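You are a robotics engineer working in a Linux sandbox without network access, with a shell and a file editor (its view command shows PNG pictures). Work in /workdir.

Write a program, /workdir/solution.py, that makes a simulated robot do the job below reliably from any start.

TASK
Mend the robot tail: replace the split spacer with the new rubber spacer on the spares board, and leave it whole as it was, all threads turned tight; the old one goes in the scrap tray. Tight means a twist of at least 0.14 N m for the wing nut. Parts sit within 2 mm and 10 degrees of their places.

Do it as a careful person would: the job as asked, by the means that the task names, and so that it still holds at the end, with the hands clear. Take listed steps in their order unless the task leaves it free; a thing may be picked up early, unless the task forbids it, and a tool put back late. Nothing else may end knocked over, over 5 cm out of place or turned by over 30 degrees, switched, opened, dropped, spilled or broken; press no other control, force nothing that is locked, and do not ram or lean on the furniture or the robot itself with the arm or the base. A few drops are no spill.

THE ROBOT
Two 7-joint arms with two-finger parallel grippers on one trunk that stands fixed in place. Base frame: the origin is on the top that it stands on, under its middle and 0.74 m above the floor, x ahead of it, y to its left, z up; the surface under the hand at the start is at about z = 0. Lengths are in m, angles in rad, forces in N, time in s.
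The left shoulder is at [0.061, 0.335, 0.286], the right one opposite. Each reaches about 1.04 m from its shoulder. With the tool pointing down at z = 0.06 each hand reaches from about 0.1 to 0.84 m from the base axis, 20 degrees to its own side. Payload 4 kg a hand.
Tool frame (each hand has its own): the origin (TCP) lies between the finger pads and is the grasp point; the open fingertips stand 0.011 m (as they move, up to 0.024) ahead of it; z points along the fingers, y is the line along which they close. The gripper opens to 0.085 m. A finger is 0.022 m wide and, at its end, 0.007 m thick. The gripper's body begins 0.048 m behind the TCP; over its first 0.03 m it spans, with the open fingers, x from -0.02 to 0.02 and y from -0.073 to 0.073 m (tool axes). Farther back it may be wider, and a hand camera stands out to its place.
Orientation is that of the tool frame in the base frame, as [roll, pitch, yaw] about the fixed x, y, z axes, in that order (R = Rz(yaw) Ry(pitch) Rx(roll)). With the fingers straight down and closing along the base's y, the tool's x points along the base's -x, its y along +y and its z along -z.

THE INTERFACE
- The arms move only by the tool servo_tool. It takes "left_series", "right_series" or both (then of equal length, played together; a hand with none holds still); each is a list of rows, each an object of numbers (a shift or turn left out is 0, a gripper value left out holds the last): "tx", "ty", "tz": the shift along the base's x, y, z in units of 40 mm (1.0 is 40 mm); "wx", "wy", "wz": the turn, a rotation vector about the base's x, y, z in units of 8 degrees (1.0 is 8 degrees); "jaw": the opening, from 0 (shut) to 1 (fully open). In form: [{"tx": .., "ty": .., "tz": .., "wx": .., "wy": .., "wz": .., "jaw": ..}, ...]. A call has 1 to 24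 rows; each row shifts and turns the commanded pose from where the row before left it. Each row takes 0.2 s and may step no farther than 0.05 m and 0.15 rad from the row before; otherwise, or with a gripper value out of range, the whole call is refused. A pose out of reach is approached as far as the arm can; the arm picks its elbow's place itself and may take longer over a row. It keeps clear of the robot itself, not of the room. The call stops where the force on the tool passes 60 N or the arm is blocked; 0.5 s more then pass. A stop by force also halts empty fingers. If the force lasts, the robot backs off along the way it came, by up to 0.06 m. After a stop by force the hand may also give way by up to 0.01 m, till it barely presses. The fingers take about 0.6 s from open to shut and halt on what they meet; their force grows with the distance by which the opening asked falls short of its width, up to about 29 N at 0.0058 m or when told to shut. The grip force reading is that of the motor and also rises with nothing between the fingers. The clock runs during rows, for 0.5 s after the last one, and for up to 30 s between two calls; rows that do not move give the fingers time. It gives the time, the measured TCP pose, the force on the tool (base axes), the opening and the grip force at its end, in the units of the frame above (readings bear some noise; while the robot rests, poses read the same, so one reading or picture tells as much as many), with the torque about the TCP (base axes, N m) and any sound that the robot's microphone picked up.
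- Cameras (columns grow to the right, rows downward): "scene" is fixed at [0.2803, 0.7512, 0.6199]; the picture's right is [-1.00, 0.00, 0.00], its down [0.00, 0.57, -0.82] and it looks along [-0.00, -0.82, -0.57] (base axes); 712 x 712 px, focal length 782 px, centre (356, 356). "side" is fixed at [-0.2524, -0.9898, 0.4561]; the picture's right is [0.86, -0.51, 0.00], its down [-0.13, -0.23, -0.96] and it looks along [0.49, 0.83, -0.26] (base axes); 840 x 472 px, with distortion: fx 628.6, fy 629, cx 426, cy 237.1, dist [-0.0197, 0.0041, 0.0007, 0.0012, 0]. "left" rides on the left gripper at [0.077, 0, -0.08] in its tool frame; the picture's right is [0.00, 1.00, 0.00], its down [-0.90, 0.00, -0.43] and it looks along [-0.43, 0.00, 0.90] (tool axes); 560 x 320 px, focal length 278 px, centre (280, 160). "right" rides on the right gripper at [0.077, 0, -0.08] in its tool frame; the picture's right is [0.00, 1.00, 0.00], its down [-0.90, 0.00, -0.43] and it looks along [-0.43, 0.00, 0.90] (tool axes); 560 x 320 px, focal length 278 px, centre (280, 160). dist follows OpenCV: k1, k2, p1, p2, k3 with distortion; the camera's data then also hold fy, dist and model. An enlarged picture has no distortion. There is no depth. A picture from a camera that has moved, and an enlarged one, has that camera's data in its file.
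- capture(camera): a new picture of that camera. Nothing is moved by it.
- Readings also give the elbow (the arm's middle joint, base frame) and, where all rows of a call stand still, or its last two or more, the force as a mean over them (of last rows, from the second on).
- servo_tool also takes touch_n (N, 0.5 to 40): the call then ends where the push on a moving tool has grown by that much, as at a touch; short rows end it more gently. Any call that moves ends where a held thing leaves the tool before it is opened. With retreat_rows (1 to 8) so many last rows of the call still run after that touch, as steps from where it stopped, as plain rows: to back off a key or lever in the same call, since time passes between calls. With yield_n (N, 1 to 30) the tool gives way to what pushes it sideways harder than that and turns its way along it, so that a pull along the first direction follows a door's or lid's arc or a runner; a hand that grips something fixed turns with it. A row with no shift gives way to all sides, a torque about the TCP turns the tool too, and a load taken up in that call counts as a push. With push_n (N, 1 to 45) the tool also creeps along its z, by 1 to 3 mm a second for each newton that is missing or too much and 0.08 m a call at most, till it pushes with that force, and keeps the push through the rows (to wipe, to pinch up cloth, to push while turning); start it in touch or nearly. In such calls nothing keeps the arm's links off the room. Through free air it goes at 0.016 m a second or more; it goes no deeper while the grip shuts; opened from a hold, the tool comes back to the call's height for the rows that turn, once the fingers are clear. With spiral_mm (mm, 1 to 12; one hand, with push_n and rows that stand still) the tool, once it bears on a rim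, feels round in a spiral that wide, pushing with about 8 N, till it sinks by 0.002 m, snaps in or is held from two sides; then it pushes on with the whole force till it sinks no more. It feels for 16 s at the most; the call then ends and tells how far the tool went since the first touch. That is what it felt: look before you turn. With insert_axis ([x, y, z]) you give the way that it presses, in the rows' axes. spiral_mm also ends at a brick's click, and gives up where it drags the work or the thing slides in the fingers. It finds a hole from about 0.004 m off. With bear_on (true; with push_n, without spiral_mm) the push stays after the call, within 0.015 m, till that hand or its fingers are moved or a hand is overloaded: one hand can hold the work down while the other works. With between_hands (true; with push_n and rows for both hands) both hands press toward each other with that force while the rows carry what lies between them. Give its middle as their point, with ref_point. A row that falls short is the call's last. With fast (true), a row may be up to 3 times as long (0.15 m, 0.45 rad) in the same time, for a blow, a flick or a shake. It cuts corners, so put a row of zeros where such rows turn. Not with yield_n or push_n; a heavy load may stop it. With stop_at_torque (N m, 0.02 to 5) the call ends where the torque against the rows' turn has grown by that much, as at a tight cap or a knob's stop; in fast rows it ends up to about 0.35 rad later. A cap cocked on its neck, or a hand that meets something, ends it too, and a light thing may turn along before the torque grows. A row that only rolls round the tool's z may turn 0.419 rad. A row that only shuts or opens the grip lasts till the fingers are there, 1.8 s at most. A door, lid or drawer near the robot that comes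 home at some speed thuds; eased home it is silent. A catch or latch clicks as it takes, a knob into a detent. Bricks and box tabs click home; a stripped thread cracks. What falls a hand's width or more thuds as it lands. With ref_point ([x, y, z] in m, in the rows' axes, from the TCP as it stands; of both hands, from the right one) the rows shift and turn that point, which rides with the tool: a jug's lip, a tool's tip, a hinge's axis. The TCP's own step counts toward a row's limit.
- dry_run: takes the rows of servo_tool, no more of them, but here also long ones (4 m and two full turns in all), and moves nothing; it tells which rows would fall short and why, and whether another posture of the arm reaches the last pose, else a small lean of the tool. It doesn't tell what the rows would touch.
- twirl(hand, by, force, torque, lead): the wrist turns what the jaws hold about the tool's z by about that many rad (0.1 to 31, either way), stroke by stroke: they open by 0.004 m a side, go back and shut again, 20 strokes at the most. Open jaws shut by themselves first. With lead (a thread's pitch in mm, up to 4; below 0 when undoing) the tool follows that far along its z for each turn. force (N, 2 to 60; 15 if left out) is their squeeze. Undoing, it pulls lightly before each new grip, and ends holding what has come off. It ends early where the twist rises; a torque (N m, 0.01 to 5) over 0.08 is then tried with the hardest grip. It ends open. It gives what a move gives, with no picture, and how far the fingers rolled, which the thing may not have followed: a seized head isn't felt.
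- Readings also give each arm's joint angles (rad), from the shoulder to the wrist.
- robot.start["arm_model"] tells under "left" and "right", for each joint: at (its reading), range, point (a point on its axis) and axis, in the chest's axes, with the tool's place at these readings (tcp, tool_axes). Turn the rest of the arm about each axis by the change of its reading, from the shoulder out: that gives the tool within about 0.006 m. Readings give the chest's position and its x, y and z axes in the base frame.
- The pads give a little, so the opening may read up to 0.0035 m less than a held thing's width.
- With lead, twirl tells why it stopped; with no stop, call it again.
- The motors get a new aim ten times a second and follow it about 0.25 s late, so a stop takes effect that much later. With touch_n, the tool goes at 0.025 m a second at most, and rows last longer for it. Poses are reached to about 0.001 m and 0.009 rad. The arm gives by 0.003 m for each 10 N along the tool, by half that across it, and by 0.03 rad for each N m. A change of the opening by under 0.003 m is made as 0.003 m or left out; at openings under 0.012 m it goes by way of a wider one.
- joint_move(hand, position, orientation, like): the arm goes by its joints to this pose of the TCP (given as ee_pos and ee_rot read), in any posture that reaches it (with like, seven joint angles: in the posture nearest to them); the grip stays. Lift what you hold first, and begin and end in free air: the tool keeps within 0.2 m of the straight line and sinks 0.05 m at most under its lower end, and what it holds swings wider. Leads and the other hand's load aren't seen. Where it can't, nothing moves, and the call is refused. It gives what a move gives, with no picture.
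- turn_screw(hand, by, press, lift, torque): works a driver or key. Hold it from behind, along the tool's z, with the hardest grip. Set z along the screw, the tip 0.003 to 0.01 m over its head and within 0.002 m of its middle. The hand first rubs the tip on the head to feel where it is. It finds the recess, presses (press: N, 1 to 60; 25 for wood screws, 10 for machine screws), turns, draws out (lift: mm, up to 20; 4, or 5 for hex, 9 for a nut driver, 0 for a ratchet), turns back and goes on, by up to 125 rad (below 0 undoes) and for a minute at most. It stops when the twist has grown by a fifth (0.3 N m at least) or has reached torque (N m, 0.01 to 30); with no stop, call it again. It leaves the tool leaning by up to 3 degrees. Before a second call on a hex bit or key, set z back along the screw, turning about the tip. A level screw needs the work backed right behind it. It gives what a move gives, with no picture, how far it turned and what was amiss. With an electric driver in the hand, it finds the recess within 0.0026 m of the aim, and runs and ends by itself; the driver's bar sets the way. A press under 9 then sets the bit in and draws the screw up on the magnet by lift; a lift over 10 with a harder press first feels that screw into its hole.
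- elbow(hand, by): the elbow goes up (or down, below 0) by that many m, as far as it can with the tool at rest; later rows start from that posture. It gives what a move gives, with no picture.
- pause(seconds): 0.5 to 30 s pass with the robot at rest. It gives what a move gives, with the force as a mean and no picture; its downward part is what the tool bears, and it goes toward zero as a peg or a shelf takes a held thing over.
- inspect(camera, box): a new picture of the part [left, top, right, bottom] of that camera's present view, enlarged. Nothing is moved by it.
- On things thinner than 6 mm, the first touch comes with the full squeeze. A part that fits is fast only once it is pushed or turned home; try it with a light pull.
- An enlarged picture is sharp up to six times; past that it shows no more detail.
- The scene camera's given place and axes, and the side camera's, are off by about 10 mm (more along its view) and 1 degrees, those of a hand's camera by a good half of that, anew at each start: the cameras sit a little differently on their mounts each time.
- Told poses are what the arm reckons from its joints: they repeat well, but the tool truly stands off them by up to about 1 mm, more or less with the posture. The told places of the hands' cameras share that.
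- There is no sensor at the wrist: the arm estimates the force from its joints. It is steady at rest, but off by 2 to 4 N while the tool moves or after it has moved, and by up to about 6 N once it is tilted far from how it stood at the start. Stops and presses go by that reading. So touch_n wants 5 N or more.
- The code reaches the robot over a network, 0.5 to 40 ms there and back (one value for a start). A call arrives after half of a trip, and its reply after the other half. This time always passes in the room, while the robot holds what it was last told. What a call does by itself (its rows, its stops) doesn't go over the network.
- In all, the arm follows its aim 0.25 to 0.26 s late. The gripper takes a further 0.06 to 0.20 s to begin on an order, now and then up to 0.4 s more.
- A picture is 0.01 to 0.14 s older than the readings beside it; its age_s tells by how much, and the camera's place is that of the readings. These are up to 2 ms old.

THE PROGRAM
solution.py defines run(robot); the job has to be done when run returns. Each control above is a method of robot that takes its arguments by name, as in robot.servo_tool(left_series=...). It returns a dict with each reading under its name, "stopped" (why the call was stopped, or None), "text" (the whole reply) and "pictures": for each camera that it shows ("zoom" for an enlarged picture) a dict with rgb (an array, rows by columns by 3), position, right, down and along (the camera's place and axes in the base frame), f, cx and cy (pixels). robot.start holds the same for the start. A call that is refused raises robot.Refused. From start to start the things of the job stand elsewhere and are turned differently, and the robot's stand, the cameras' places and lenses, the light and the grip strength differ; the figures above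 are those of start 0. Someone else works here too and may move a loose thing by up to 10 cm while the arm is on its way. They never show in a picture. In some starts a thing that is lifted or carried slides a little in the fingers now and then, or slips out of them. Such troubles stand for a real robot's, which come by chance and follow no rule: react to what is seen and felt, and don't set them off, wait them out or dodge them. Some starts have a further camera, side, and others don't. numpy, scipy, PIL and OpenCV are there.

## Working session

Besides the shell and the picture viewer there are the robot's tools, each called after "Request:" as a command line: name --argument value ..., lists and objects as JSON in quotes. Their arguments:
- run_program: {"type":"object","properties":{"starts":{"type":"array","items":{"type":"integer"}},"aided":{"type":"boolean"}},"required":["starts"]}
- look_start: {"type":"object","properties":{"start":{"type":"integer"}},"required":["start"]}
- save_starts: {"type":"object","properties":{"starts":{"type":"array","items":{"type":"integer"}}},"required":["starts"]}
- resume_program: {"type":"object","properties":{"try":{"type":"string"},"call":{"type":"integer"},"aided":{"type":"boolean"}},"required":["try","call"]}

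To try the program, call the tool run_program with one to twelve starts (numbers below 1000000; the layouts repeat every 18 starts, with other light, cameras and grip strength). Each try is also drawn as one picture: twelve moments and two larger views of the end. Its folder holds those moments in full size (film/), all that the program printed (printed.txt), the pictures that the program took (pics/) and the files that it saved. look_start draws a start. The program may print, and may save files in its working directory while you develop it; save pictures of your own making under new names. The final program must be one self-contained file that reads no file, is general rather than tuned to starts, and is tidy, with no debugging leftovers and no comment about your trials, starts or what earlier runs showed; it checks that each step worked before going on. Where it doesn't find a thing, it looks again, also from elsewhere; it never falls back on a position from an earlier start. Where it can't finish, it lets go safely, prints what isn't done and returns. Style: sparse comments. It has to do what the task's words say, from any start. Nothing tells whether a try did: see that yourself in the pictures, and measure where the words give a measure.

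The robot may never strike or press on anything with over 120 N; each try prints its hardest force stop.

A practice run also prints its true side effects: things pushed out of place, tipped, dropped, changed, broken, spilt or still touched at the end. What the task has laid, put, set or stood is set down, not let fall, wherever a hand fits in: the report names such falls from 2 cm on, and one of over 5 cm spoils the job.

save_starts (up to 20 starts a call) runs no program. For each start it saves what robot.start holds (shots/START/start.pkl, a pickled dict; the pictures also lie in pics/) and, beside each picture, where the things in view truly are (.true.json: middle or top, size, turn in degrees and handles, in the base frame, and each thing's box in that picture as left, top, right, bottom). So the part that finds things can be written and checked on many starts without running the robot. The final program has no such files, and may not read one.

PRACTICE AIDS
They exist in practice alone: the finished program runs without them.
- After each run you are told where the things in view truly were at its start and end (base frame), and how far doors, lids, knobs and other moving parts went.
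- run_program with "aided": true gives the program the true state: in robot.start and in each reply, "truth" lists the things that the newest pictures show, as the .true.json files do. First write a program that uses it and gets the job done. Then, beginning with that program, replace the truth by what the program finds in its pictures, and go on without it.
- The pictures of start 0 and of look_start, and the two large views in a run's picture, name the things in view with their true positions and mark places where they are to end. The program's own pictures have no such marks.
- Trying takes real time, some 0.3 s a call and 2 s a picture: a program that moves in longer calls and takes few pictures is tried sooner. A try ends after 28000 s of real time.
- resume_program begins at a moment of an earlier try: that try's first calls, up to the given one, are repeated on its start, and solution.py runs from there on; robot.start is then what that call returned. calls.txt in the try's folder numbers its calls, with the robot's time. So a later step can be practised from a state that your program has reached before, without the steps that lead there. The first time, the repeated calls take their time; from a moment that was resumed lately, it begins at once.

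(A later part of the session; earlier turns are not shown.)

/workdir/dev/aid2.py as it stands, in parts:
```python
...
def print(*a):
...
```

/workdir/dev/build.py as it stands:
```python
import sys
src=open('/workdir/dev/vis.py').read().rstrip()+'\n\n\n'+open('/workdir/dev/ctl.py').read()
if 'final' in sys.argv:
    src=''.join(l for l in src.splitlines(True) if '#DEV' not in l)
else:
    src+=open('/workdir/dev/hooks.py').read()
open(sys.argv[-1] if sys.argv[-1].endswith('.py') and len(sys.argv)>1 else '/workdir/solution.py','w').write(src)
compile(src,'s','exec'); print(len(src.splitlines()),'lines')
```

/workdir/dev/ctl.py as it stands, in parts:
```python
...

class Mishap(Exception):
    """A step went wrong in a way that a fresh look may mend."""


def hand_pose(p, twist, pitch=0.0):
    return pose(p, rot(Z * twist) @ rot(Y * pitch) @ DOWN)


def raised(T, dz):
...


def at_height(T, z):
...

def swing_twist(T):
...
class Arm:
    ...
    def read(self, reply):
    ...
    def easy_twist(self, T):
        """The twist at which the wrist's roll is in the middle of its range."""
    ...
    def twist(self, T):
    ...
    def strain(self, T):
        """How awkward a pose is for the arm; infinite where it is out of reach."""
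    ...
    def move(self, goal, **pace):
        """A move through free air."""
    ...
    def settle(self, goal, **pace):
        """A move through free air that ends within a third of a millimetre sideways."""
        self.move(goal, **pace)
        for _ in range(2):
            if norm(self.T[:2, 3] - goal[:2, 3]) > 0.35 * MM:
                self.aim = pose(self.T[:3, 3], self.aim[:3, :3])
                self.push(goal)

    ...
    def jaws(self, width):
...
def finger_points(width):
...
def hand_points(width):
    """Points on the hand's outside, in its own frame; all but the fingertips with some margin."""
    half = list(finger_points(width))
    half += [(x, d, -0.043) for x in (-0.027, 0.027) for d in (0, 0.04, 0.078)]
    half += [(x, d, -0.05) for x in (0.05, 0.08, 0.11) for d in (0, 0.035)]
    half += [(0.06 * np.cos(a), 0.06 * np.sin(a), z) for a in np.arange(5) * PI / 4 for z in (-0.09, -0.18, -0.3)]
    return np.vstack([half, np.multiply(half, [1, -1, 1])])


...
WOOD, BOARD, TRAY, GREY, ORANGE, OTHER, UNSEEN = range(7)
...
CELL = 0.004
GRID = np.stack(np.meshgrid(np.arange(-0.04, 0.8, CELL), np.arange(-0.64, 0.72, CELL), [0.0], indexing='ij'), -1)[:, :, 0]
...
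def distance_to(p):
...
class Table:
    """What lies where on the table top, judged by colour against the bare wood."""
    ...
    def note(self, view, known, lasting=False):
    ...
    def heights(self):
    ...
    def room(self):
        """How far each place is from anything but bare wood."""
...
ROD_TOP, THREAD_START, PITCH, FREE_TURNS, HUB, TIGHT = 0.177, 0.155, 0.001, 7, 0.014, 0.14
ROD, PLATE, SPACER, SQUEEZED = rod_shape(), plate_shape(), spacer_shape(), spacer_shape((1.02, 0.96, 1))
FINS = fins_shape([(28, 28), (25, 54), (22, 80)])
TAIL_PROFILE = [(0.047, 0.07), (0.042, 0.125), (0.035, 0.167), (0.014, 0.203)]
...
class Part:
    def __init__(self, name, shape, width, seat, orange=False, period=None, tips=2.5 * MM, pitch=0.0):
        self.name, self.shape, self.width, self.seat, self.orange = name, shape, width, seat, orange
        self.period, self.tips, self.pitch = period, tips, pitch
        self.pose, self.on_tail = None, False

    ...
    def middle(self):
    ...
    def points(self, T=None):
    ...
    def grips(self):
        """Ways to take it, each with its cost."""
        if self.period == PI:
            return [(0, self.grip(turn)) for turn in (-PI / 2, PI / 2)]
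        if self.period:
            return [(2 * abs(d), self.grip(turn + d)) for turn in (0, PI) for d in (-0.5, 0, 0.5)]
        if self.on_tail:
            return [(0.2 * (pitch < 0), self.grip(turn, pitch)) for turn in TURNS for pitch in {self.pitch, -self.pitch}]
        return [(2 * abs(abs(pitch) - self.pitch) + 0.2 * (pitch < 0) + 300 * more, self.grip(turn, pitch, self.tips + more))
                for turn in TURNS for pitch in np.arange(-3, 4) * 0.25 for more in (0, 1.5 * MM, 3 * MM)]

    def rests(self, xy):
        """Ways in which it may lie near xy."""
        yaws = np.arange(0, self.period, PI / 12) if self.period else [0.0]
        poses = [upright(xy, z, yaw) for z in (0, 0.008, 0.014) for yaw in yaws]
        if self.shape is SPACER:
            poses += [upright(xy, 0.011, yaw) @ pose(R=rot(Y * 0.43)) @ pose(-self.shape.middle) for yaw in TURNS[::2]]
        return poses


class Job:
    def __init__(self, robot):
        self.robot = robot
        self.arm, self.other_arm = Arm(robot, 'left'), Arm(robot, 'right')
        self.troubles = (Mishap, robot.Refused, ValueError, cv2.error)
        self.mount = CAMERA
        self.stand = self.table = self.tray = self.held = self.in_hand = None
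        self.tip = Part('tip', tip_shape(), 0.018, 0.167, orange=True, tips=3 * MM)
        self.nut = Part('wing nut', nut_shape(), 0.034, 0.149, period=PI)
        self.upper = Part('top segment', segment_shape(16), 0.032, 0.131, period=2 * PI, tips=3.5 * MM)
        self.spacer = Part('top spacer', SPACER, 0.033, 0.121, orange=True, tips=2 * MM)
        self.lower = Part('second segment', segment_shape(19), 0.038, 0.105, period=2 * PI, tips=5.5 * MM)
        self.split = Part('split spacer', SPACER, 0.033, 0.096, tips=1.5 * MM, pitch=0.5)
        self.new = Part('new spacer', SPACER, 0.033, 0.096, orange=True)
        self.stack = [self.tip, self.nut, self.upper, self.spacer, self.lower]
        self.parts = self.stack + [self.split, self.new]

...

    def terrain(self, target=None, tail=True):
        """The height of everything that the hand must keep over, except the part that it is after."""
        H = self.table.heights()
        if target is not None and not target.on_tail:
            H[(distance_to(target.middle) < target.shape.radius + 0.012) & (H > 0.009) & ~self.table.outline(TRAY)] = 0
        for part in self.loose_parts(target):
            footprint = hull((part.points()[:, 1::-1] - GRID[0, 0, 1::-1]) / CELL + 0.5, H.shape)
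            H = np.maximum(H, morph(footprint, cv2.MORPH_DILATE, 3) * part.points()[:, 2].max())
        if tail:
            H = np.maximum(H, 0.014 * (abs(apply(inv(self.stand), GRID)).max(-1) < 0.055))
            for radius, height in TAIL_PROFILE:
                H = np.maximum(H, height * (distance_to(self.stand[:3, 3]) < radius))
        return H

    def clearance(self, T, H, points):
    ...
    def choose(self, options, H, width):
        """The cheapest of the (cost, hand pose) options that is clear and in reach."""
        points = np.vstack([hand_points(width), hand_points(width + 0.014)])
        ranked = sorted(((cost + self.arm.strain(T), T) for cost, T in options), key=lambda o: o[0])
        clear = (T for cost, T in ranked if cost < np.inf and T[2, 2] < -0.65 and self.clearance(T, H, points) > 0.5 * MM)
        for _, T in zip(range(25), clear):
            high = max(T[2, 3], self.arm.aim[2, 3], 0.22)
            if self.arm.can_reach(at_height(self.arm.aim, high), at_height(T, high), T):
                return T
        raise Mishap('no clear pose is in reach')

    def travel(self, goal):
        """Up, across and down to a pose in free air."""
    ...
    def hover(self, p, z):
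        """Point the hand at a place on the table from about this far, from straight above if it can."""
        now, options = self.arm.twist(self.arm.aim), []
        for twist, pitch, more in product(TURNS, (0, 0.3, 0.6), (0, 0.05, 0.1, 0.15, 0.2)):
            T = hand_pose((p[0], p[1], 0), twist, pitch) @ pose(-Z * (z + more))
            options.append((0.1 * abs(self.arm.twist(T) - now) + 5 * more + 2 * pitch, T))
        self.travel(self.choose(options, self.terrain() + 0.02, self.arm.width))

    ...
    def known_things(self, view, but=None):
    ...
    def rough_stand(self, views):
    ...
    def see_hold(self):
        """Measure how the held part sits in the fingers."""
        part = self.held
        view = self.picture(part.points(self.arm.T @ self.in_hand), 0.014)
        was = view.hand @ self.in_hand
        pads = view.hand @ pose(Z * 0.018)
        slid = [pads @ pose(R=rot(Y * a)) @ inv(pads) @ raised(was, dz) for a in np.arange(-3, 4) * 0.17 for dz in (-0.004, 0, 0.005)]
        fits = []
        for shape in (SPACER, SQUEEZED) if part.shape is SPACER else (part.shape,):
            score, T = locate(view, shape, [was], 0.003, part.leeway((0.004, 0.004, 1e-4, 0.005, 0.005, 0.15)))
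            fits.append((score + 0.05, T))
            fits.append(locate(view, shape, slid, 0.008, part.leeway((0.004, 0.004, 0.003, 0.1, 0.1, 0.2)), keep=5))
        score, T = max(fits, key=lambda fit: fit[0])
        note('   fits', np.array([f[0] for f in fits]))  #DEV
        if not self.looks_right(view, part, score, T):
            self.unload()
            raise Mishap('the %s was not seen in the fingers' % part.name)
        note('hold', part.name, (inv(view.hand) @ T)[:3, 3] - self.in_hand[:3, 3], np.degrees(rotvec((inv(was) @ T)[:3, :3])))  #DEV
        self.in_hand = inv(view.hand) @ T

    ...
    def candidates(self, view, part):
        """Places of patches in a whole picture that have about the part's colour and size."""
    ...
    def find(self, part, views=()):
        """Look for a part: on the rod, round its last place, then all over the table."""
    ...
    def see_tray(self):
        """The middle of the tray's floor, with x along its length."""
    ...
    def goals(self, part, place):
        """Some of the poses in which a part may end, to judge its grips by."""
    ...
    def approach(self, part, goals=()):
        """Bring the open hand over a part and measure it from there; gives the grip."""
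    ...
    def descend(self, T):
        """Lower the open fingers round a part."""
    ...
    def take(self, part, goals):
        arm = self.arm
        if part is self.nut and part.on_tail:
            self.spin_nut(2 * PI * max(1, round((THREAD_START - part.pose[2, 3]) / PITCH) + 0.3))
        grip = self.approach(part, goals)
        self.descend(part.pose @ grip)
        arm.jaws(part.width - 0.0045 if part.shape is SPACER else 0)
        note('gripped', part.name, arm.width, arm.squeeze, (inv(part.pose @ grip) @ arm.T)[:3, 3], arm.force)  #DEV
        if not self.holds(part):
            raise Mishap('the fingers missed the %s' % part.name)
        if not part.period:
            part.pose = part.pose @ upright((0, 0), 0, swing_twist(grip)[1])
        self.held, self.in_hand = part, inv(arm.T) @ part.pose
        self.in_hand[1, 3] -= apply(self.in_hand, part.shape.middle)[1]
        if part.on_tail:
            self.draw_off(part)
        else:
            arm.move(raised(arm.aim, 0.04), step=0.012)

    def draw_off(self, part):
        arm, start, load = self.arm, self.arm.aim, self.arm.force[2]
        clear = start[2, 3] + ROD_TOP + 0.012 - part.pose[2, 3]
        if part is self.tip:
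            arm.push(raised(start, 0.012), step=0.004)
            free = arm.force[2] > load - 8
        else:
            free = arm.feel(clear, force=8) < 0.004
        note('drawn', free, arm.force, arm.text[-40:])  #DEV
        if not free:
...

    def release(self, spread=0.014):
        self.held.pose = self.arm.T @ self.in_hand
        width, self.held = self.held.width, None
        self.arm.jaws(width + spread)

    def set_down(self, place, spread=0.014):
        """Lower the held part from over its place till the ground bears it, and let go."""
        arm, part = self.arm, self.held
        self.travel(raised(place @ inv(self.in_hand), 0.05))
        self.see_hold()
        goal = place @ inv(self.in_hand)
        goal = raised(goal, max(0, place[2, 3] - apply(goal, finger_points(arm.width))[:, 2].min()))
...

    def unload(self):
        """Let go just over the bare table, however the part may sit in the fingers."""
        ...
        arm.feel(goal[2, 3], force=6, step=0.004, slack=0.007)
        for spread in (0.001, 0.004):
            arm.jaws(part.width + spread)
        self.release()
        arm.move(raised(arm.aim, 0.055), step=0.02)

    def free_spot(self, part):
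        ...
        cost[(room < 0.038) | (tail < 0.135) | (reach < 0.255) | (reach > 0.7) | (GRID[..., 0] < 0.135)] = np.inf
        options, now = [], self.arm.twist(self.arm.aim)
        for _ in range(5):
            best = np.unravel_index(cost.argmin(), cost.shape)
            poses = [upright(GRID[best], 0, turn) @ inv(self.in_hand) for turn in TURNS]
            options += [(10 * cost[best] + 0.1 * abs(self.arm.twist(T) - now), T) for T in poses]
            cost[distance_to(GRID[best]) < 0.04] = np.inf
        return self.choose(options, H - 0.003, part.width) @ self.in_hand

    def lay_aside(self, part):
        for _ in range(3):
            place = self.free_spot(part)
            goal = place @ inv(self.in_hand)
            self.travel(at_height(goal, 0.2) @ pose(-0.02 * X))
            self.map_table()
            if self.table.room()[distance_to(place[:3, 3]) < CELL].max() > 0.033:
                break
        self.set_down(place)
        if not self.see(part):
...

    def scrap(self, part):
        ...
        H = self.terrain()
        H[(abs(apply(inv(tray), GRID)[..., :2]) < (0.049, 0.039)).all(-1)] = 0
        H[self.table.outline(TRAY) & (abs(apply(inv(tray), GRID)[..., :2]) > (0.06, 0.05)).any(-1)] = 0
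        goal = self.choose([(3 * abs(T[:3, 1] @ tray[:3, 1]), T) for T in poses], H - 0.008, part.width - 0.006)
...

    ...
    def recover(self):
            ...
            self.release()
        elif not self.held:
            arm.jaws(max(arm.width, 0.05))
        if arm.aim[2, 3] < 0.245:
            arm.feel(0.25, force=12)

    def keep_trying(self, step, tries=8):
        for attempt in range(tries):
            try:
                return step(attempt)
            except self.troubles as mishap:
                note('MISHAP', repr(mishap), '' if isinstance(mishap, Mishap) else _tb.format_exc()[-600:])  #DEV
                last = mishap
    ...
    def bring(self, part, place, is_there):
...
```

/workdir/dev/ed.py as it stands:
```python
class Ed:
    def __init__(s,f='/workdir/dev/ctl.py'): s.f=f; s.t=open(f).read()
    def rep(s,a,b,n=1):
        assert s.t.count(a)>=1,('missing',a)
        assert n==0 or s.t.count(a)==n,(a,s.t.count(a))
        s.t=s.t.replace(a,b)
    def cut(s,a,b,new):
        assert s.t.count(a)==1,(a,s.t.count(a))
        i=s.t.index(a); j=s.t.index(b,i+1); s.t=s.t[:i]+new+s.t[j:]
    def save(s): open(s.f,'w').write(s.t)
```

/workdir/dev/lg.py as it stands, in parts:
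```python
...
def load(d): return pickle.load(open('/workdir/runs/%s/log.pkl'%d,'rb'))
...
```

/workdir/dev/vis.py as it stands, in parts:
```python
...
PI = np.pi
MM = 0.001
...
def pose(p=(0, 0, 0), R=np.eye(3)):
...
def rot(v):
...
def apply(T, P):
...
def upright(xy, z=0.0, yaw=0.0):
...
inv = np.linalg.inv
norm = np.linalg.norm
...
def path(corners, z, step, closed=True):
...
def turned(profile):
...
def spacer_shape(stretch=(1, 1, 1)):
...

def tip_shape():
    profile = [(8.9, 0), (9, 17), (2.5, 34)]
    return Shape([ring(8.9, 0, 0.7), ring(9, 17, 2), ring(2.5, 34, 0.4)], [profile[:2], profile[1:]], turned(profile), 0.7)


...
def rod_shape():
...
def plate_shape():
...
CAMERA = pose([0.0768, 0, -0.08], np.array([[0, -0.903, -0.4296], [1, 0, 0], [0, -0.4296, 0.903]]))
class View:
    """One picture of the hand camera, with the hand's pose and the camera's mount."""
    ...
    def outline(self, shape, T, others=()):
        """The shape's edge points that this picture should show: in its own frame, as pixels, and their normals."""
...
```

```bash
cd /workdir; python3 - <<'E'
import sys; sys.path.insert(0,'dev')
from ed import Ed
v=Ed('/workdir/dev/vis.py')
v.rep("def tip_shape():","def tip_shape(stretch=(1, 1, 1)):")
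v.rep("turned(profile), 0.7)","turned(profile), 0.7, stretch)")
v.save()
e=Ed()
e.rep("for z in (-0.09, -0.18, -0.3)]","for z in np.linspace(-0.09, -0.33, 7)]")
e.rep("ROD, PLATE, SPACER, SQUEEZED = rod_shape(), plate_shape(), spacer_shape(), spacer_shape((1.02, 0.96, 1))",
      "ROD, PLATE, SPACER, TIP = rod_shape(), plate_shape(), spacer_shape(), tip_shape()\nSQUEEZED = {SPACER: [SPACER, spacer_shape((1.02, 0.96, 1))], TIP: [tip_shape((1, 0.98, 1))]}")
e.rep("tips=2.5 * MM, pitch=0.0):","tips=2.5 * MM, pitch=0.0, leans=()):")
e.rep("        self.period, self.tips, self.pitch = period, tips, pitch\n","        self.period, self.tips, self.pitch, self.leans = period, tips, pitch, leans\n")
e.rep('''        """Ways to take it, each with its cost."""
        if self.period == PI:
            return [(0, self.grip(turn)) for turn in (-PI / 2, PI / 2)]
        if self.period:
            return [(2 * abs(d), self.grip(turn + d)) for turn in (0, PI) for d in (-0.5, 0, 0.5)]
        if self.on_tail:
            return [(0.2 * (pitch < 0), self.grip(turn, pitch)) for turn in TURNS for pitch in {self.pitch, -self.pitch}]
        return [(2 * abs(abs(pitch) - self.pitch) + 0.2 * (pitch < 0) + 300 * more, self.grip(turn, pitch, self.tips + more))
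                for turn in TURNS for pitch in np.arange(-3, 4) * 0.25 for more in (0, 1.5 * MM, 3 * MM)]
''','''        """Ways to take it, each with its cost."""
        if self.pose[2, 2] < 0.7:
            return self.side_grips()
        turns = [(0, turn) for turn in TURNS]
        if self.period == PI:
            turns = [(0, -PI / 2), (0, PI / 2)]
        elif self.period:
            turns = [(2 * abs(d), turn + d) for turn in (0, PI) for d in (-0.5, 0, 0.5)]
        if self.on_tail:
            return [(cost + 0.2 * (pitch < 0), self.grip(turn, pitch)) for cost, turn in turns for pitch in {self.pitch, -self.pitch}]
        weight = 12 if self.period else 2
        return [(cost + weight * abs(abs(pitch) - self.pitch) + 0.2 * (pitch < 0) + 300 * more, self.grip(turn, pitch, self.tips + more))
                for cost, turn in turns for pitch in np.arange(-3, 4) * 0.25 for more in (0, 1.5 * MM, 3 * MM)]

    def side_grips(self):
        """Ways to take it where it lies on its side: aslant to stand it up, or else just to lay it better."""
        axis, ground = self.pose[:3, 2], apply(self.pose, self.shape.marks[:, :3] * MM)[:, 2].min()
        askew = abs(axis[2]) + (abs(self.pose[2, 0]) if self.period else 0)
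        ways = [(20 * askew + cost, 0.013, turn, pitch) for cost, turn, pitch in ((0, PI, -0.56), (0.5, 0, 1.0))]
        ways += [(4 + 2 * abs(pitch), 0.009, turn, pitch) for turn in (0, PI) for pitch in np.arange(-3, 4) * 0.25]
        frame = lambda along: inv(self.pose) @ upright(apply(self.pose, Z * along), ground, np.arctan2(axis[1], axis[0]))
        return [(cost + 300 * tips, frame(along) @ self.grip(turn, pitch, tips)) for cost, along, turn, pitch in ways for tips in (MM, 2 * MM, 3.5 * MM)]

    def on_side(self, dip=0.0, roll=0.0):
        """Its pose when it lies at the origin with its axis along x."""
        T = pose(R=rot(Y * (PI / 2 + dip)) @ rot(Z * (PI / 2 * bool(self.period) + roll))) @ pose(-self.shape.middle)
        return raised(T, -apply(T, self.shape.marks[:, :3] * MM)[:, 2].min())
''')
e.rep('''            poses += [upright(xy, 0.011, yaw) @ pose(R=rot(Y * 0.43)) @ pose(-self.shape.middle) for yaw in TURNS[::2]]
        return poses
''','''            poses += [upright(xy, 0.011, yaw) @ pose(R=rot(Y * 0.43)) @ pose(-self.shape.middle) for yaw in TURNS[::2]]
        return poses + [upright(xy, z, yaw) @ self.on_side(*lean) for lean in self.leans for z in (0, 0.011) for yaw in TURNS]
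''')
e.rep("Part('tip', tip_shape(), 0.018, 0.167, orange=True, tips=3 * MM)","Part('tip', TIP, 0.018, 0.167, orange=True, tips=3 * MM, leans=[(0, 0)])")
e.rep("0.034, 0.149, period=PI)","0.034, 0.149, period=PI, leans=[(0, -0.25), (0, 0), (0, 0.25), (0.7, 0)])")
e.rep("T[2, 2] < -0.65 and","T[2, 2] < -0.5 and")
e.rep("for shape in (SPACER, SQUEEZED) if part.shape is SPACER else (part.shape,):","for shape in SQUEEZED.get(part.shape, [part.shape]):")
e.rep("upright((0, 0), 0, swing_twist(grip)[1])\n        self.held","upright((0, 0), 0, np.arctan2(-grip[0, 1], grip[1, 1]))\n        self.held")
e.rep('''        options, now = [], self.arm.twist(self.arm.aim)
        for _ in range(5):
            best = np.unravel_index(cost.argmin(), cost.shape)
            poses = [upright(GRID[best], 0, turn) @ inv(self.in_hand) for turn in TURNS]
            options += [(10 * cost[best] + 0.1 * abs(self.arm.twist(T) - now), T) for T in poses]
            cost[distance_to(GRID[best]) < 0.04] = np.inf
''','''        options, now = [], self.arm.twist(self.arm.aim)
        lying = self.in_hand[2, 2] > -0.5
        rest = min((part.on_side(0, roll) for roll in (0, PI)), key=lambda T: (T @ inv(self.in_hand))[2, 2]) if lying else np.eye(4)
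        for _ in range(5 if self.in_hand[2, 2] < -0.9 else 20):
            best = np.unravel_index(cost.argmin(), cost.shape)
            for place in (upright(GRID[best], 0, turn) for turn in TURNS):
                T = place @ rest @ inv(self.in_hand)
                later = self.regrip_strain(part, place, H) if lying else 0
                options.append((10 * cost[best] + 0.1 * abs(self.arm.twist(T) - now) + later, T))
            cost[distance_to(GRID[best]) < 0.04] = np.inf
''')
e.rep('''    def lay_aside(self, part):
''','''    def regrip_strain(self, part, place, H):
        """How awkward it would be to stand up a part that lies along this place's x."""
        T = place @ part.grip(PI, -0.56, 0.01)
        return min(5, self.arm.strain(T)) if self.clearance(T, H, hand_points(part.width + 0.02)) > 0 else 5

    def lay_aside(self, part):
''')
e.rep('''            if not self.held:
                self.take(part, self.goals(part, place))
            place(part)
''','''            if not self.held:
                self.take(part, self.goals(part, place))
            for _ in range(4):
                if self.in_hand[2, 2] < (-0.7 if part.shape is SPACER else -0.98):
                    break
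                self.lay_aside(part)
                self.take(part, self.goals(part, place))
            else:
                raise Mishap('the %s does not stand up' % part.name)
            place(part)
''')
e.rep('''        H = self.table.heights()
        if target is not None and not target.on_tail:
''','''        H = self.table.heights()
        if self.tray is not None:
            H[(abs(apply(inv(self.tray), GRID)[..., :2]) < (0.049, 0.039)).all(-1)] = 0
        if target is not None and not target.on_tail:
''')
e.rep('''        H[(abs(apply(inv(tray), GRID)[..., :2]) < (0.049, 0.039)).all(-1)] = 0
        H[self.table''','''        H[self.table''')
e.rep('''        grip = self.approach(part, goals)
        self.descend(part.pose @ grip)
''','''        if not part.on_tail and self.table.outline(TRAY)[distance_to(part.middle) < CELL].any():
            self.tray = self.see_tray()
        grip = self.approach(part, goals)
        self.descend(part.pose @ grip)
''')
e.rep("        self.travel(raised(place @ inv(self.in_hand), 0.05))\n        self.see_hold()\n","        self.travel(raised(place @ inv(self.in_hand), 0.05))\n        self.see_hold()\n")
e.save()
E
python3 dev/build.py; grep -n "def choose" -A12 dev/ctl.py | head -20
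```

```text
1477 lines
357:    def choose(self, options, H, width):
358-        """The cheapest of the (cost, hand pose) options that is clear and in reach."""
359-        points = np.vstack([hand_points(width), hand_points(width + 0.014)])
360-        ranked = sorted(((cost + self.arm.strain(T), T) for cost, T in options), key=lambda o: o[0])
361-        clear = (T for cost, T in ranked if cost < np.inf and T[2, 2] < -0.5 and self.clearance(T, H, points) > 0.5 * MM)
362-        for _, T in zip(range(25), clear):
363-            high = max(T[2, 3], self.arm.aim[2, 3], 0.22)
364-            if self.arm.can_reach(at_height(self.arm.aim, high), at_height(T, high), T):
365-                return T
366-        raise Mishap('no clear pose is in reach')
367-
368-    def travel(self, goal):
369-        """Up, across and down to a pose in free air."""
```

```bash
cd /workdir; python3 - <<'E'
import sys; sys.path.insert(0,'dev')
from ed import Ed
e=Ed()
e.rep("        lying = self.in_hand[2, 2] > -0.5\n","        lying = part.leans and self.in_hand[2, 2] > -0.5\n")
e.rep("        return self.choose(options, H - 0.003, part.width) @ self.in_hand\n","""        lowest = apply(rest @ inv(self.in_hand), finger_points(part.width))[:, 2].min()
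        return self.choose(options, H + min(lowest, 0) - 0.003, part.width) @ self.in_hand
""")
e.rep("def set_down(self, place, spread=0.014):","def set_down(self, place, ground=0.0, spread=0.014):")
e.rep("max(0, place[2, 3] - apply(goal, finger_points(arm.width))[:, 2].min())","max(0, ground - apply(goal, finger_points(arm.width))[:, 2].min())")
e.rep("self.set_down(goal @ self.in_hand, 0.008)","self.set_down(goal @ self.in_hand, tray[2, 3], 0.008)")
e.rep("for goal in goals] + [5]) if goals else 0","for goal in goals] + [5]) if goals and part.stands else 0")
e.rep("        if self.pose[2, 2] < 0.7:\n","        if not self.stands:\n")
e.rep("    def points(self, T=None):","    @property\n    def stands(self):\n        return self.pose[2, 2] > 0.7\n\n    def points(self, T=None):")
e.save()
E
python3 dev/build.py; cat dev/t7.py
```

```text
1482 lines
import os,pickle,sys,time,glob
os.chdir('/tmp'); sys.path.insert(0,'/workdir'); sys.path.insert(0,'/workdir/dev')
from solution import *
import solution as S
from lm import sheet
ims=[]
for d in sorted(glob.glob('/workdir/runs/010_*')):
    r=int(d.split('start')[1])
    log=pickle.load(open(d+'/log.pkl','rb'))
    class R:
        start=pickle.load(open('/workdir/shots/%d/start.pkl'%r,'rb'))
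        @staticmethod
        def dry_run(**k): return {'text':'ok'}
    j=Job(R)
    V=[View(l['pic'],l['p'],CAMERA,l['w']) for l in log[:2]]
    t=time.time(); j.table=Table(V); j.stand=j.rough_stand(V)
    st=[t for t in log[0]['truth']+log[1]['truth'] if t['name']=='tail stand'][0]
    for v in V: j.table.note(v,j.known_things(v),True)
    print(r,np.round(j.stand[:2,3],3),st['centre'])
    j.new.pose=upright(j.candidates(V[0],j.new)[0],0.008)
    j.arm.aim=hand_pose(j.stand[:3,3]+0.25*Z,j.arm.easy_twist(hand_pose(j.stand[:3,3],0)))
    for p in j.stack:
        p.on_tail=True; j.held=p; j.in_hand=inv(p.grips()[1][1]); p.on_tail=False
        try:
            T=j.free_spot(p); p.pose=T; print('  ',p.name,np.round(T[:2,3],3),round(norm(T[:2,3]-j.stand[:2,3]),3),round(j.arm.strain(T@inv(j.in_hand)),2))
        except Mishap as e: print('  ',p.name,e)
        j.held=None
    pal = np.array([(190, 160, 120), (100, 160, 120), (200, 30, 30), (170, 170, 180), (250, 120, 0), (120, 0, 160), (0, 0, 0)], np.uint8)
    ims+=[pal[j.table.label], np.uint8(np.sqrt(j.terrain() / 0.28) * 255),np.uint8(np.clip(j.table.room()/0.055,0,1)**2*255)]
sheet(ims,3,scale=1.0)
```

```bash
cd /workdir; cat > dev/t12.py <<'E'
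from lg import *
rng=np.random.default_rng(0)
for d in sorted(glob.glob('/workdir/runs/010_*')):
    r=int(d.split('start')[1])
    log=pickle.load(open(d+'/log.pkl','rb'))
    class R:
        start=pickle.load(open('/workdir/shots/%d/start.pkl'%r,'rb'))
        Refused=KeyError
        @staticmethod
        def dry_run(**k): return {'text':'ok'}
    j=Job(R)
    V=[View(l['pic'],l['p'],CAMERA,l['w']) for l in log[:2]]
    j.table=Table(V); j.stand=j.rough_stand(V)
    for v in V: j.table.note(v,j.known_things(v),True)
    j.new.pose=upright(j.candidates(V[0],j.new)[0],0.008)
    j.arm.aim=hand_pose(j.stand[:3,3]+0.25*Z,j.arm.easy_twist(hand_pose(j.stand[:3,3],0)))
    j.arm.width=0.03
    for p in (j.tip,):
        p.pose=upright((0,0)); p.on_tail=True; j.held=p; j.in_hand=inv(p.grips()[1][1]); p.on_tail=False
        p.pose=j.free_spot(p); j.held=None
    res=[]; t0=time.time()
    for k in range(8):
        p=(j.nut,j.tip)[k//4]
        if k==4: j.nut.pose=None
        while True:
            a=rng.uniform(-PI,PI); rad=rng.uniform(0.07,0.16); xy=j.stand[:2,3]+rad*np.array([np.cos(a),np.sin(a)])
            if j.table.room()[distance_to(xy)<CELL].max()>0.01 or rad<0.08: break
        p.pose=upright(xy,0,rng.uniform(-PI,PI))@p.on_side(*p.leans[rng.integers(len(p.leans))])
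        s='%s r%.0f a%.0f:'%(p.name[0],rad*1000,np.degrees(a))
        try:
            for n in range(4):
                T=j.choose([(c,p.pose@G) for c,G in p.grips()],j.terrain(p),p.width)
                s+=' g%.0f'%np.degrees(np.arccos(-T[2,2]))
                j.held=p; j.in_hand=inv(T)@p.pose
                p.pose=j.free_spot(p); H=p.pose@inv(j.in_hand); j.held=None
                s+=' p%.0f(%.1f)'%(np.degrees(np.arccos(-H[2,2])),j.arm.strain(H))
                if p.stands: break
            else: s+=' LOOP'
        except Mishap as e: s+=' FAIL'; j.held=None
        res.append(s)
    print(r,np.round(j.stand[:2,3],2),round(time.time()-t0),' | '.join(res))
E
python3 dev/t12.py
```

```text
11 [0.29 0.12] 2 w r71 a-165: FAIL | w r70 a114: FAIL | w r136 a-168: g0 p14(0.1) g32 p58(1.3) | w r73 a-28: FAIL | t r128 a61: FAIL | t r132 a173: g14 p14(0.1) g32 p58(1.2) | t r135 a-131: g0 p0(0.0) g32 p58(1.2) | t r114 a-68: g0 p0(0.1) g32 p58(1.2)
2 [ 0.18 -0.03] 2 w r99 a26: FAIL | w r150 a-39: FAIL | w r78 a44: FAIL | w r149 a-94: g14 p26(0.6) g0 p0(0.1) g32 p58(1.3) | t r142 a-18: FAIL | t r78 a-109: g14 p14(0.4) g32 p58(1.5) | t r155 a-108: g0 p0(0.0) g0 p0(0.0) g0 p0(0.0) g0 p0(0.0) LOOP | t r126 a-27: FAIL
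4 [ 0.21 -0.08] 3 w r115 a93: g32 p58(1.3) | w r154 a76: gnan p40(0.9) g32 p58(1.3) | w r153 a82: g14 FAIL | w r83 a165: g14 p20(0.0) g32 p58(1.3) | t r91 a-7: FAIL | t r94 a152: g14 p14(0.2) g32 p58(1.3) | t r73 a41: FAIL | t r101 a-156: g0 p0(0.0) g0 p0(0.0) g0 p0(0.0) g0 p0(0.0) LOOP
8 [ 0.21 -0.13] 1 w r92 a-87: FAIL | w r96 a-135: g14 FAIL | w r143 a19: g32 p58(1.3) | w r156 a46: FAIL | t r123 a19: g14 p14(0.3) g32 p58(1.2) | t r107 a-128: g57 p33(0.0) | t r133 a-81: gnan p0(0.2) g32 p58(1.2) | t r114 a-25: FAIL
9 [ 0.41 -0.01] 2 w r98 a99: g14 p20(0.1) g32 p58(1.2) | w r116 a137: FAIL | w r98 a178: g32 p58(1.2) | w r130 a112: g0 FAIL | t r137 a153: FAIL | t r83 a-91: g14 p14(0.3) g32 p58(1.2) | t r85 a77: g29 p29(0.4) g32 p58(1.2) | t r121 a148: g0 p0(0.0) g32 p58(1.2)/workdir/dev/t12.py:33: RuntimeWarning: invalid value encountered in arccos
  s+=' g%.0f'%np.degrees(np.arccos(-T[2,2]))
```

```bash
cd /workdir; python3 - <<'E'
import cv2,numpy as np
ims=[cv2.imread('runs/020_start%d/map.png'%s) for s in (1,5,8,10,11,13)]
cv2.imwrite('/tmp/m.png',np.vstack([np.hstack(ims[i:i+2]) for i in (0,2,4)]))
E
```

```text
(no output)
```

View /tmp/m.png

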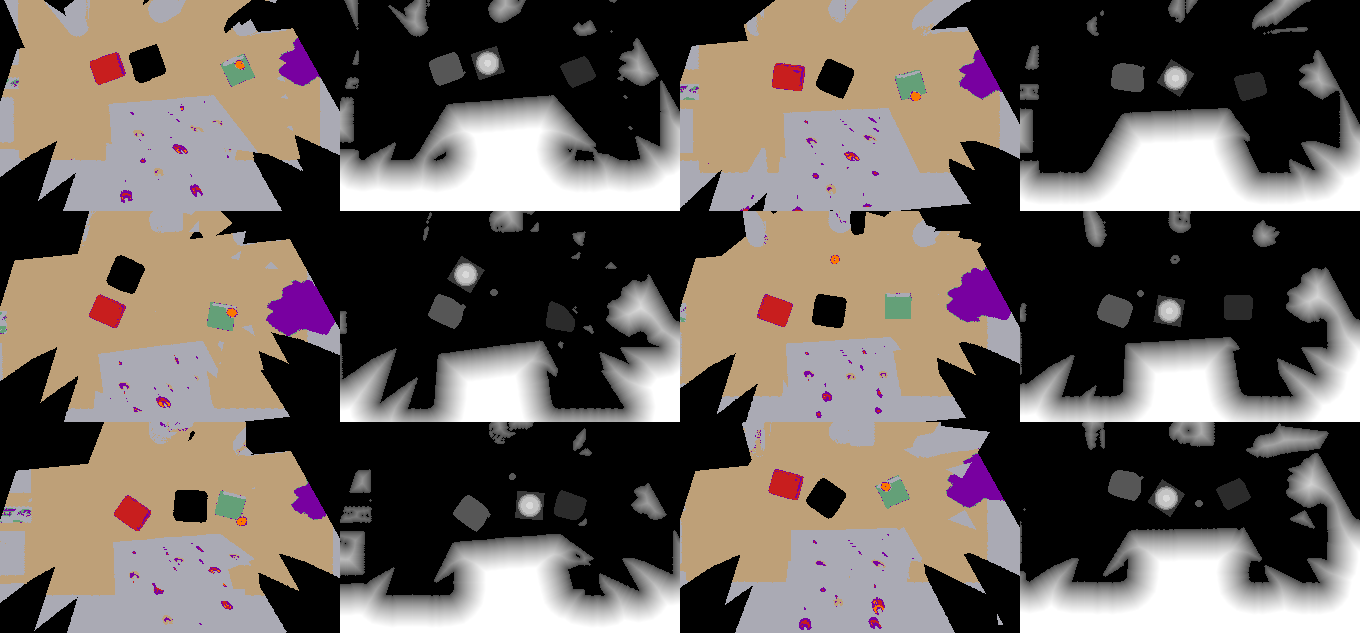

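```bash
cd /workdir; python3 - <<'E'
import sys; sys.path.insert(0,'dev')
from ed import Ed
e=Ed()
e.rep('''        ways += [(4 + 2 * abs(pitch), 0.009, turn, pitch) for turn in (0, PI) for pitch in np.arange(-3, 4) * 0.25]
''','''        ways += [(7 + 3 * abs(pitch * np.cos(turn) + 0.7 * axis[2]), 0.009, turn, pitch) for turn in (0, PI) for pitch in np.arange(-3, 4) * 0.25]
''')
e.rep("ways = [(20 * askew + cost,","ways = [(40 * askew + cost,")
e.rep('''        T = place @ part.grip(PI, -0.56, 0.01)
        return min(5, self.arm.strain(T)) if self.clearance(T, H, hand_points(part.width + 0.02)) > 0 else 5
''','''        T = place @ part.grip(PI, -0.56, MM)
        return min(20, 2 * self.arm.strain(T)) if self.clearance(T, H, hand_points(part.width + 0.02)) > 0 else 20
''')
e.rep('''    def terrain(self, target=None, tail=True):''','''    def terrain(self, target=None, tail=True, slim=1.0):''')
e.rep('''            H = np.maximum(H, 0.014 * (abs(apply(inv(self.stand), GRID)).max(-1) < 0.055))
            for radius, height in TAIL_PROFILE:
                H = np.maximum(H, height * (distance_to(self.stand[:3, 3]) < radius))
''','''            local = apply(inv(self.stand), GRID)
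            H = np.maximum(H, 0.014 * (abs(local).max(-1) < 0.055))
            girth = np.where((local[..., 0] > 0) & (abs(local[..., 1]) < 0.012), 1, slim)
            for radius, height in TAIL_PROFILE:
                H = np.maximum(H, height * (norm(local, axis=-1) < radius * girth))
''')
e.rep('''            options.append((0.1 * abs(self.arm.twist(T) - now) + 5 * more + 2 * pitch, T))
''','''            sight = apply(inv(self.stand), np.linspace(p, (T @ self.mount)[:3, 3], 20))
            hidden = ((norm(sight[:, :2], axis=1) < 0.04) & (sight[:, 2] < 0.17)).sum()
            options.append((0.1 * abs(self.arm.twist(T) - now) + 5 * more + 2 * pitch + hidden * (hidden < 8), T))
''')
e.rep('''class Mishap(Exception):
    """A step went wrong in a way that a fresh look may mend."""
''','''class Mishap(Exception):
    """A step went wrong in a way that a fresh look may mend."""


class NoRoom(Mishap):
    """None of the hand's poses for a step is clear and in reach."""
''')
e.rep("raise Mishap('no clear pose is in reach')","raise NoRoom('no clear pose is in reach')")
e.rep('''        grip = self.approach(part, goals)
        self.descend(part.pose @ grip)
        arm.jaws(part''','''        try:
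            grip = self.approach(part, goals)
        except NoRoom:
            if part.on_tail:
                raise
            self.fetch(part)
            grip = self.approach(part, goals)
        self.descend(part.pose @ grip)
        arm.jaws(part''')
e.rep('''    def draw_off(self, part):
''','''    def fetch(self, part):
        """Grab a part anyhow where there is no room for a proper grip, and put it in the open."""
        arm, points, options = self.arm, part.points(), []
        frame, width = upright(part.middle, max(0, points[:, 2].min())), 2 * part.shape.radius
        for turn, pitch, tips, back in product(TURNS, np.arange(-4, 5) * 0.22, (1.5 * MM, 4 * MM), (-0.006, 0, 0.006)):
            T = frame @ part.grip(turn, pitch, tips) @ pose(X * back)
            options.append((2 * abs(pitch) + 300 * tips + 200 * abs(back) + 50 * np.ptp(points @ T[:3, 1]), T))
        T = self.choose(options, self.terrain(part, slim=0.74), width - 0.008)
        self.travel(raised(T, 0.055))
        arm.jaws(width + 0.006)
        self.descend(T)
        arm.jaws(0)
        note('fetched', part.name, arm.width)  #DEV
        if arm.width < 0.003:
            raise Mishap('the fingers missed the %s' % part.name)
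        self.held, self.in_hand = part, inv(arm.T) @ part.pose
        arm.move(raised(arm.aim, 0.04), step=0.012)
        self.unload()
        self.find(part)

    def draw_off(self, part):
''')
e.rep("        width, self.held = self.held.width, None\n        self.arm.jaws(width + spread)","        width, self.held = max(self.held.width, self.arm.width), None\n        self.arm.jaws(width + spread)")
e.rep('''        for spread in (0.001, 0.004):
            arm.jaws(part.width + spread)
        self.release()
''','''        for _ in range(2):
            arm.jaws(arm.width + 0.003)
        self.release(0.01)
''')
e.rep('''            place = self.free_spot(part)
            goal = place @ inv(self.in_hand)
            self.travel(at_height(goal, 0.2)''','''            try:
                place = self.free_spot(part)
            except NoRoom:
                self.unload()
                raise
            goal = place @ inv(self.in_hand)
            self.travel(at_height(goal, 0.2)''')
e.save()
t=Ed('/workdir/dev/t12.py')
t.rep("                T=j.choose([(c,p.pose@G) for c,G in p.grips()],j.terrain(p),p.width)\n","""                try: T=j.choose([(c,p.pose@G) for c,G in p.grips()],j.terrain(p),p.width)
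                except NoRoom:
                    j.travel=lambda T: 1/0
                    try: j.fetch(p)
                    except ZeroDivisionError: s+=' fetch'; break
""")
t.rep("np.arccos(-T[2,2])","np.arccos(-T[2,2]*.99999)"); t.rep("np.arccos(-H[2,2])","np.arccos(-H[2,2]*.99999)")
t.save()
E
python3 dev/build.py; python3 dev/t12.py
```

```text
1520 lines
11 [0.29 0.12] 3 w r71 a-165: fetch | w r70 a114: FAIL | w r136 a-168: g0 p14(0.1) g32 p58(1.3) | w r73 a-28: FAIL | t r128 a61: fetch | t r132 a173: g14 p14(0.3) g32 p58(1.2) | t r135 a-131: g0 p0(0.0) g32 p58(1.2) | t r114 a-68: g0 p0(0.7) g32 p58(1.2)
2 [ 0.18 -0.03] 2 w r99 a26: fetch | w r150 a-39: fetch | w r78 a44: fetch | w r149 a-94: g29 p11(0.3) g32 p58(1.3) | t r142 a-18: fetch | t r78 a-109: g14 p14(0.4) g32 p58(1.5) | t r155 a-108: g0 p0(0.0) g32 p58(1.5) | t r126 a-27: fetch
4 [ 0.21 -0.08] 4 w r115 a93: g32 p58(1.3) | w r154 a76: g29 p11(0.3) g0 p0(0.0) g0 p0(0.0) g0 p0(0.0) LOOP | w r153 a82: g0 FAIL | w r83 a165: g14 p20(0.0) g32 p58(1.3) | t r91 a-7: FAIL | t r94 a152: g14 p14(0.2) g32 p58(1.3) | t r73 a41: fetch | t r101 a-156: g0 p0(0.0) g0 p0(0.0) g0 p0(0.0) g0 p0(0.0) LOOP
8 [ 0.21 -0.13] 2 w r92 a-87: fetch | w r96 a-135: g14 FAIL | w r143 a19: g32 p58(1.3) | w r156 a46: fetch | t r123 a19: g14 p14(0.3) g32 p58(1.2) | t r107 a-128: g57 p33(0.0) | t r133 a-81: g0 p0(0.3) g32 p58(1.2) | t r114 a-25: fetch
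9 [ 0.41 -0.01] 3 w r98 a99: g14 p20(0.5) g32 p58(1.2) | w r116 a137: fetch | w r98 a178: g32 p58(1.2) | w r130 a112: g14 p26(0.5) g32 p58(1.2) | t r137 a153: fetch | t r83 a-91: g14 p14(0.3) g32 p58(1.2) | t r85 a77: g29 p29(0.4) g32 p58(1.2) | t r121 a148: g0 p0(0.0) g32 p58(1.2)
```

```bash
cd /workdir; python3 - <<'E'
import sys; sys.path.insert(0,'dev')
from ed import Ed
t=Ed('/workdir/dev/t12.py')
t.rep("            else: s+=' LOOP'\n","""            else:
                s+=' LOOP'; print(p.middle.round(3),p.pose[:3,2].round(2))
                for c,G in p.grips()[:6]:
                    T=p.pose@G; print('   ',round(c,2),round(j.arm.strain(T),2),round(j.clearance(T,j.terrain(p),hand_points(p.width+.014)),4),round(j.clearance(T,j.terrain(p),hand_points(p.width)),4))
                print('  rs',j.regrip_strain(p,upright(p.middle,0,np.arctan2(p.pose[1,2],p.pose[0,2])),j.terrain(p)))
""")
t.save()
E
python3 dev/t12.py | cut -c1-150
```

```text
11 [0.29 0.12] 3 w r71 a-165: fetch | w r70 a114: FAIL | w r136 a-168: g0 p14(0.1) g32 p58(1.3) | w r73 a-28: FAIL | t r128 a61: fetch | t r132 a173: 
2 [ 0.18 -0.03] 2 w r99 a26: fetch | w r150 a-39: fetch | w r78 a44: fetch | w r149 a-94: g29 p11(0.3) g32 p58(1.3) | t r142 a-18: fetch | t r78 a-109
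[0.268 0.044 0.007] [ 0.26 -0.97  0.  ]
    0.3 0.03 -0.0306 -0.0306
    0.6 0.03 -0.0296 -0.0296
    1.05 0.03 -0.0281 -0.0281
    0.8 inf -0.1019 -0.1019
    1.1 inf -0.1009 -0.1009
    1.55 inf -0.0994 -0.0994
  rs 0.06279275171992946
[0.268 0.044 0.009] [ 0.26 -0.97  0.  ]
    0.3 0.03 -0.0029 -0.0029
    0.6 0.03 -0.0019 -0.0019
    1.05 0.03 -0.0004 -0.0004
    0.8 inf -0.0952 -0.0952
    1.1 inf -0.0942 -0.0942
    1.55 inf -0.0927 -0.0927
  rs 0.06266299693510571
4 [ 0.21 -0.08] 4 w r115 a93: g32 p58(1.3) | w r154 a76: g29 p11(0.3) g0 p0(0.0) g0 p0(0.0) g0 p0(0.0) LOOP | w r153 a82: g0 FAIL | w r83 a165: g14 p2
8 [ 0.21 -0.13] 2 w r92 a-87: fetch | w r96 a-135: g14 FAIL | w r143 a19: g32 p58(1.3) | w r156 a46: fetch | t r123 a19: g14 p14(0.3) g32 p58(1.2) | t
9 [ 0.41 -0.01] 3 w r98 a99: g14 p20(0.5) g32 p58(1.2) | w r116 a137: fetch | w r98 a178: g32 p58(1.2) | w r130 a112: g14 p26(0.5) g32 p58(1.2) | t r1
```

```bash
cd /workdir; python3 - <<'E'
import sys; sys.path.insert(0,'dev')
from ed import Ed
e=Ed()
e.rep("if self.clearance(T, H, hand_points(part.width + 0.02)) > 0 else 20","if self.clearance(T, cv2.dilate(H, np.ones((7, 7))), hand_points(part.width + 0.014)) > 0 else 20")
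e.rep("for x in (0.05, 0.08, 0.11) for d in (0, 0.035)]","for x in (0.05, 0.07, 0.09, 0.11) for d in (0, 0.018, 0.035)]")
e.save()
open('dev/hooks.py','a').write('''import re as _re
_START = int((_re.findall(r'start(\\d+)', _os.getcwd()) or [0])[-1])
def _drop(j, part, k):
    rng = np.random.default_rng(_START * 10 + k)
    def get(a):
        if not j.held:
            if a: j.find(part)
            j.take(part, [])
    j.keep_trying(get)
    a, r = rng.uniform(-PI, PI), rng.choice([0.004, 0.012, 0.025, 0.05, 0.1])
    p = j.stand[:3, 3] + (r * np.cos(a), r * np.sin(a), rng.uniform(0.225, 0.24))
    j.travel(hand_pose(p, j.arm.easy_twist(hand_pose(p, 0)) + rng.uniform(-1, 1)))
    j.release(); j.arm.read(j.robot.pause(seconds=1.5))
    j.robot.capture(camera='scene')
    names = {'tip': 'tail tip', 'wing nut': 'wing nut'}
    t = [t for t in _S['truth'] or [] if t['name'] == names.get(part.name)]
    note('=== DROP', part.name, 'r', r, 'a', np.degrees(a), t and (np.array(t[0]['centre']) - j.stand[:3, 3]), t and t[0]['tilt'], t and t[0]['centre'])
    part.pose = j.arm.T @ j.in_hand
    j.keep_trying(lambda a: j.find(part), 2)
    j.bring(part, j.lay_aside, lambda p: not p.on_tail and p.pose[2, 2] > 0.99)
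    note('=== RECOVERED')
_steps = Job.steps
def _steps2(j):
    s = _steps(j)
    if 1000 <= _START < 2000: return s[:2] + [('drop', partial(_drop, j, j.tip, k)) for k in range(4)]
    if 2000 <= _START < 3000: return s[:3] + [('drop', partial(_drop, j, j.nut, k)) for k in range(3)]
    return s
Job.steps = _steps2
''')
E
python3 dev/build.py; python3 dev/t12.py | grep -c LOOP; head -5 runs/020_start1/calls.txt
```

```text
1548 lines
0
1 1.0 s servo_tool
2 4.1 s servo_tool
3 5.0 s servo_tool
4 6.6 s joint_move
5 7.5 s servo_tool
```

```bash
cd /workdir; cp solution.py /tmp/sol_dev.py; cat > solution.py <<'E'
import os
def run(robot):
    print(os.getcwd(), list(robot.start))
E
```

```text
(no output)
```

Request:
run_program --starts '[3]' --aided true

```text
start 3: the program ran to its end; ended at 0 s after 0 calls; force stops 0; side effects: none; picture: runs/021_start3/film.png
truly, at the start (base frame, m): tail stand middle [0.213, -0.012, 0.088], turned -54.0 degrees; tail segment middle [0.217, -0.018, 0.036], turned -54.0 degrees; rubber spacer middle [0.213, -0.012, 0.049], turned -54.0 degrees; tail segment middle [0.217, -0.018, 0.062], turned -54.0 degrees; rubber spacer middle [0.213, -0.012, 0.075], turned -54.0 degrees; tail segment middle [0.217, -0.018, 0.088], turned -54.0 degrees; rubber spacer middle [0.254, 0.266, 0.01], turned -6.0 degrees; tail segment middle [0.217, -0.018, 0.113], turned -54.0 degrees; rubber spacer middle [0.213, -0.012, 0.126], turned -54.0 degrees; tail segment middle [0.217, -0.018, 0.139], turned -54.0 degrees; wing nut middle [0.213, -0.012, 0.157], turned -54.0 degrees; tail tip middle [0.213, -0.012, 0.184], turned -54.0 degrees; split spacer middle [0.213, -0.012, 0.101], turned -54.0 degrees; scrap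 tray top [0.253, -0.201, 0.004], turned -108.0 degrees; tail leaflet middle [0.501, 0.092, 0.133], turned -96.0 degrees; scrap tray middle [0.253, -0.201, 0.015], turned -108.0 degrees
truly, at the end (base frame, m): tail stand middle [0.213, -0.012, 0.088], turned -54.0 degrees; tail segment middle [0.217, -0.018, 0.036], turned -54.0 degrees; rubber spacer middle [0.213, -0.012, 0.049], turned -54.0 degrees; tail segment middle [0.217, -0.018, 0.062], turned -54.0 degrees; rubber spacer middle [0.213, -0.012, 0.075], turned -54.0 degrees; tail segment middle [0.217, -0.018, 0.088], turned -54.0 degrees; rubber spacer middle [0.254, 0.266, 0.01], turned -6.0 degrees; tail segment middle [0.217, -0.018, 0.113], turned -54.0 degrees; rubber spacer middle [0.213, -0.012, 0.126], turned -54.0 degrees; tail segment middle [0.217, -0.018, 0.139], turned -54.0 degrees; wing nut middle [0.213, -0.012, 0.157], turned -54.0 degrees; tail tip middle [0.213, -0.012, 0.184], turned -54.0 degrees; split spacer middle [0.213, -0.012, 0.101], turned -54.0 degrees; scrap tray top [0.253, -0.201, 0.004], turned -108.0 degrees; tail leaflet middle [0.501, 0.092, 0.133], turned -96.0 degrees; scrap tray middle [0.253, -0.201, 0.015], turned -108.0 degrees
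/workdir/runs/021_start3 ['stopped', 'text', 'time_s', 'left_ee_pos', 'left_ee_rot', 'left_contact_force', 'left_moment', 'left_grip_width', 'left_finger_force', 'left_joint angles', 'left_elbow', 'right_ee_pos', 'right_ee_rot', 'right_contact_force', 'right_moment', 'right_grip_width', 'right_finger_force', 'right_joint angles', 'right_elbow', 'chest position', 'chest axes', 'truth', 'pictures', 'arm_model']
```

```bash
cd /workdir; python3 dev/build.py
```

```text
1548 lines
```

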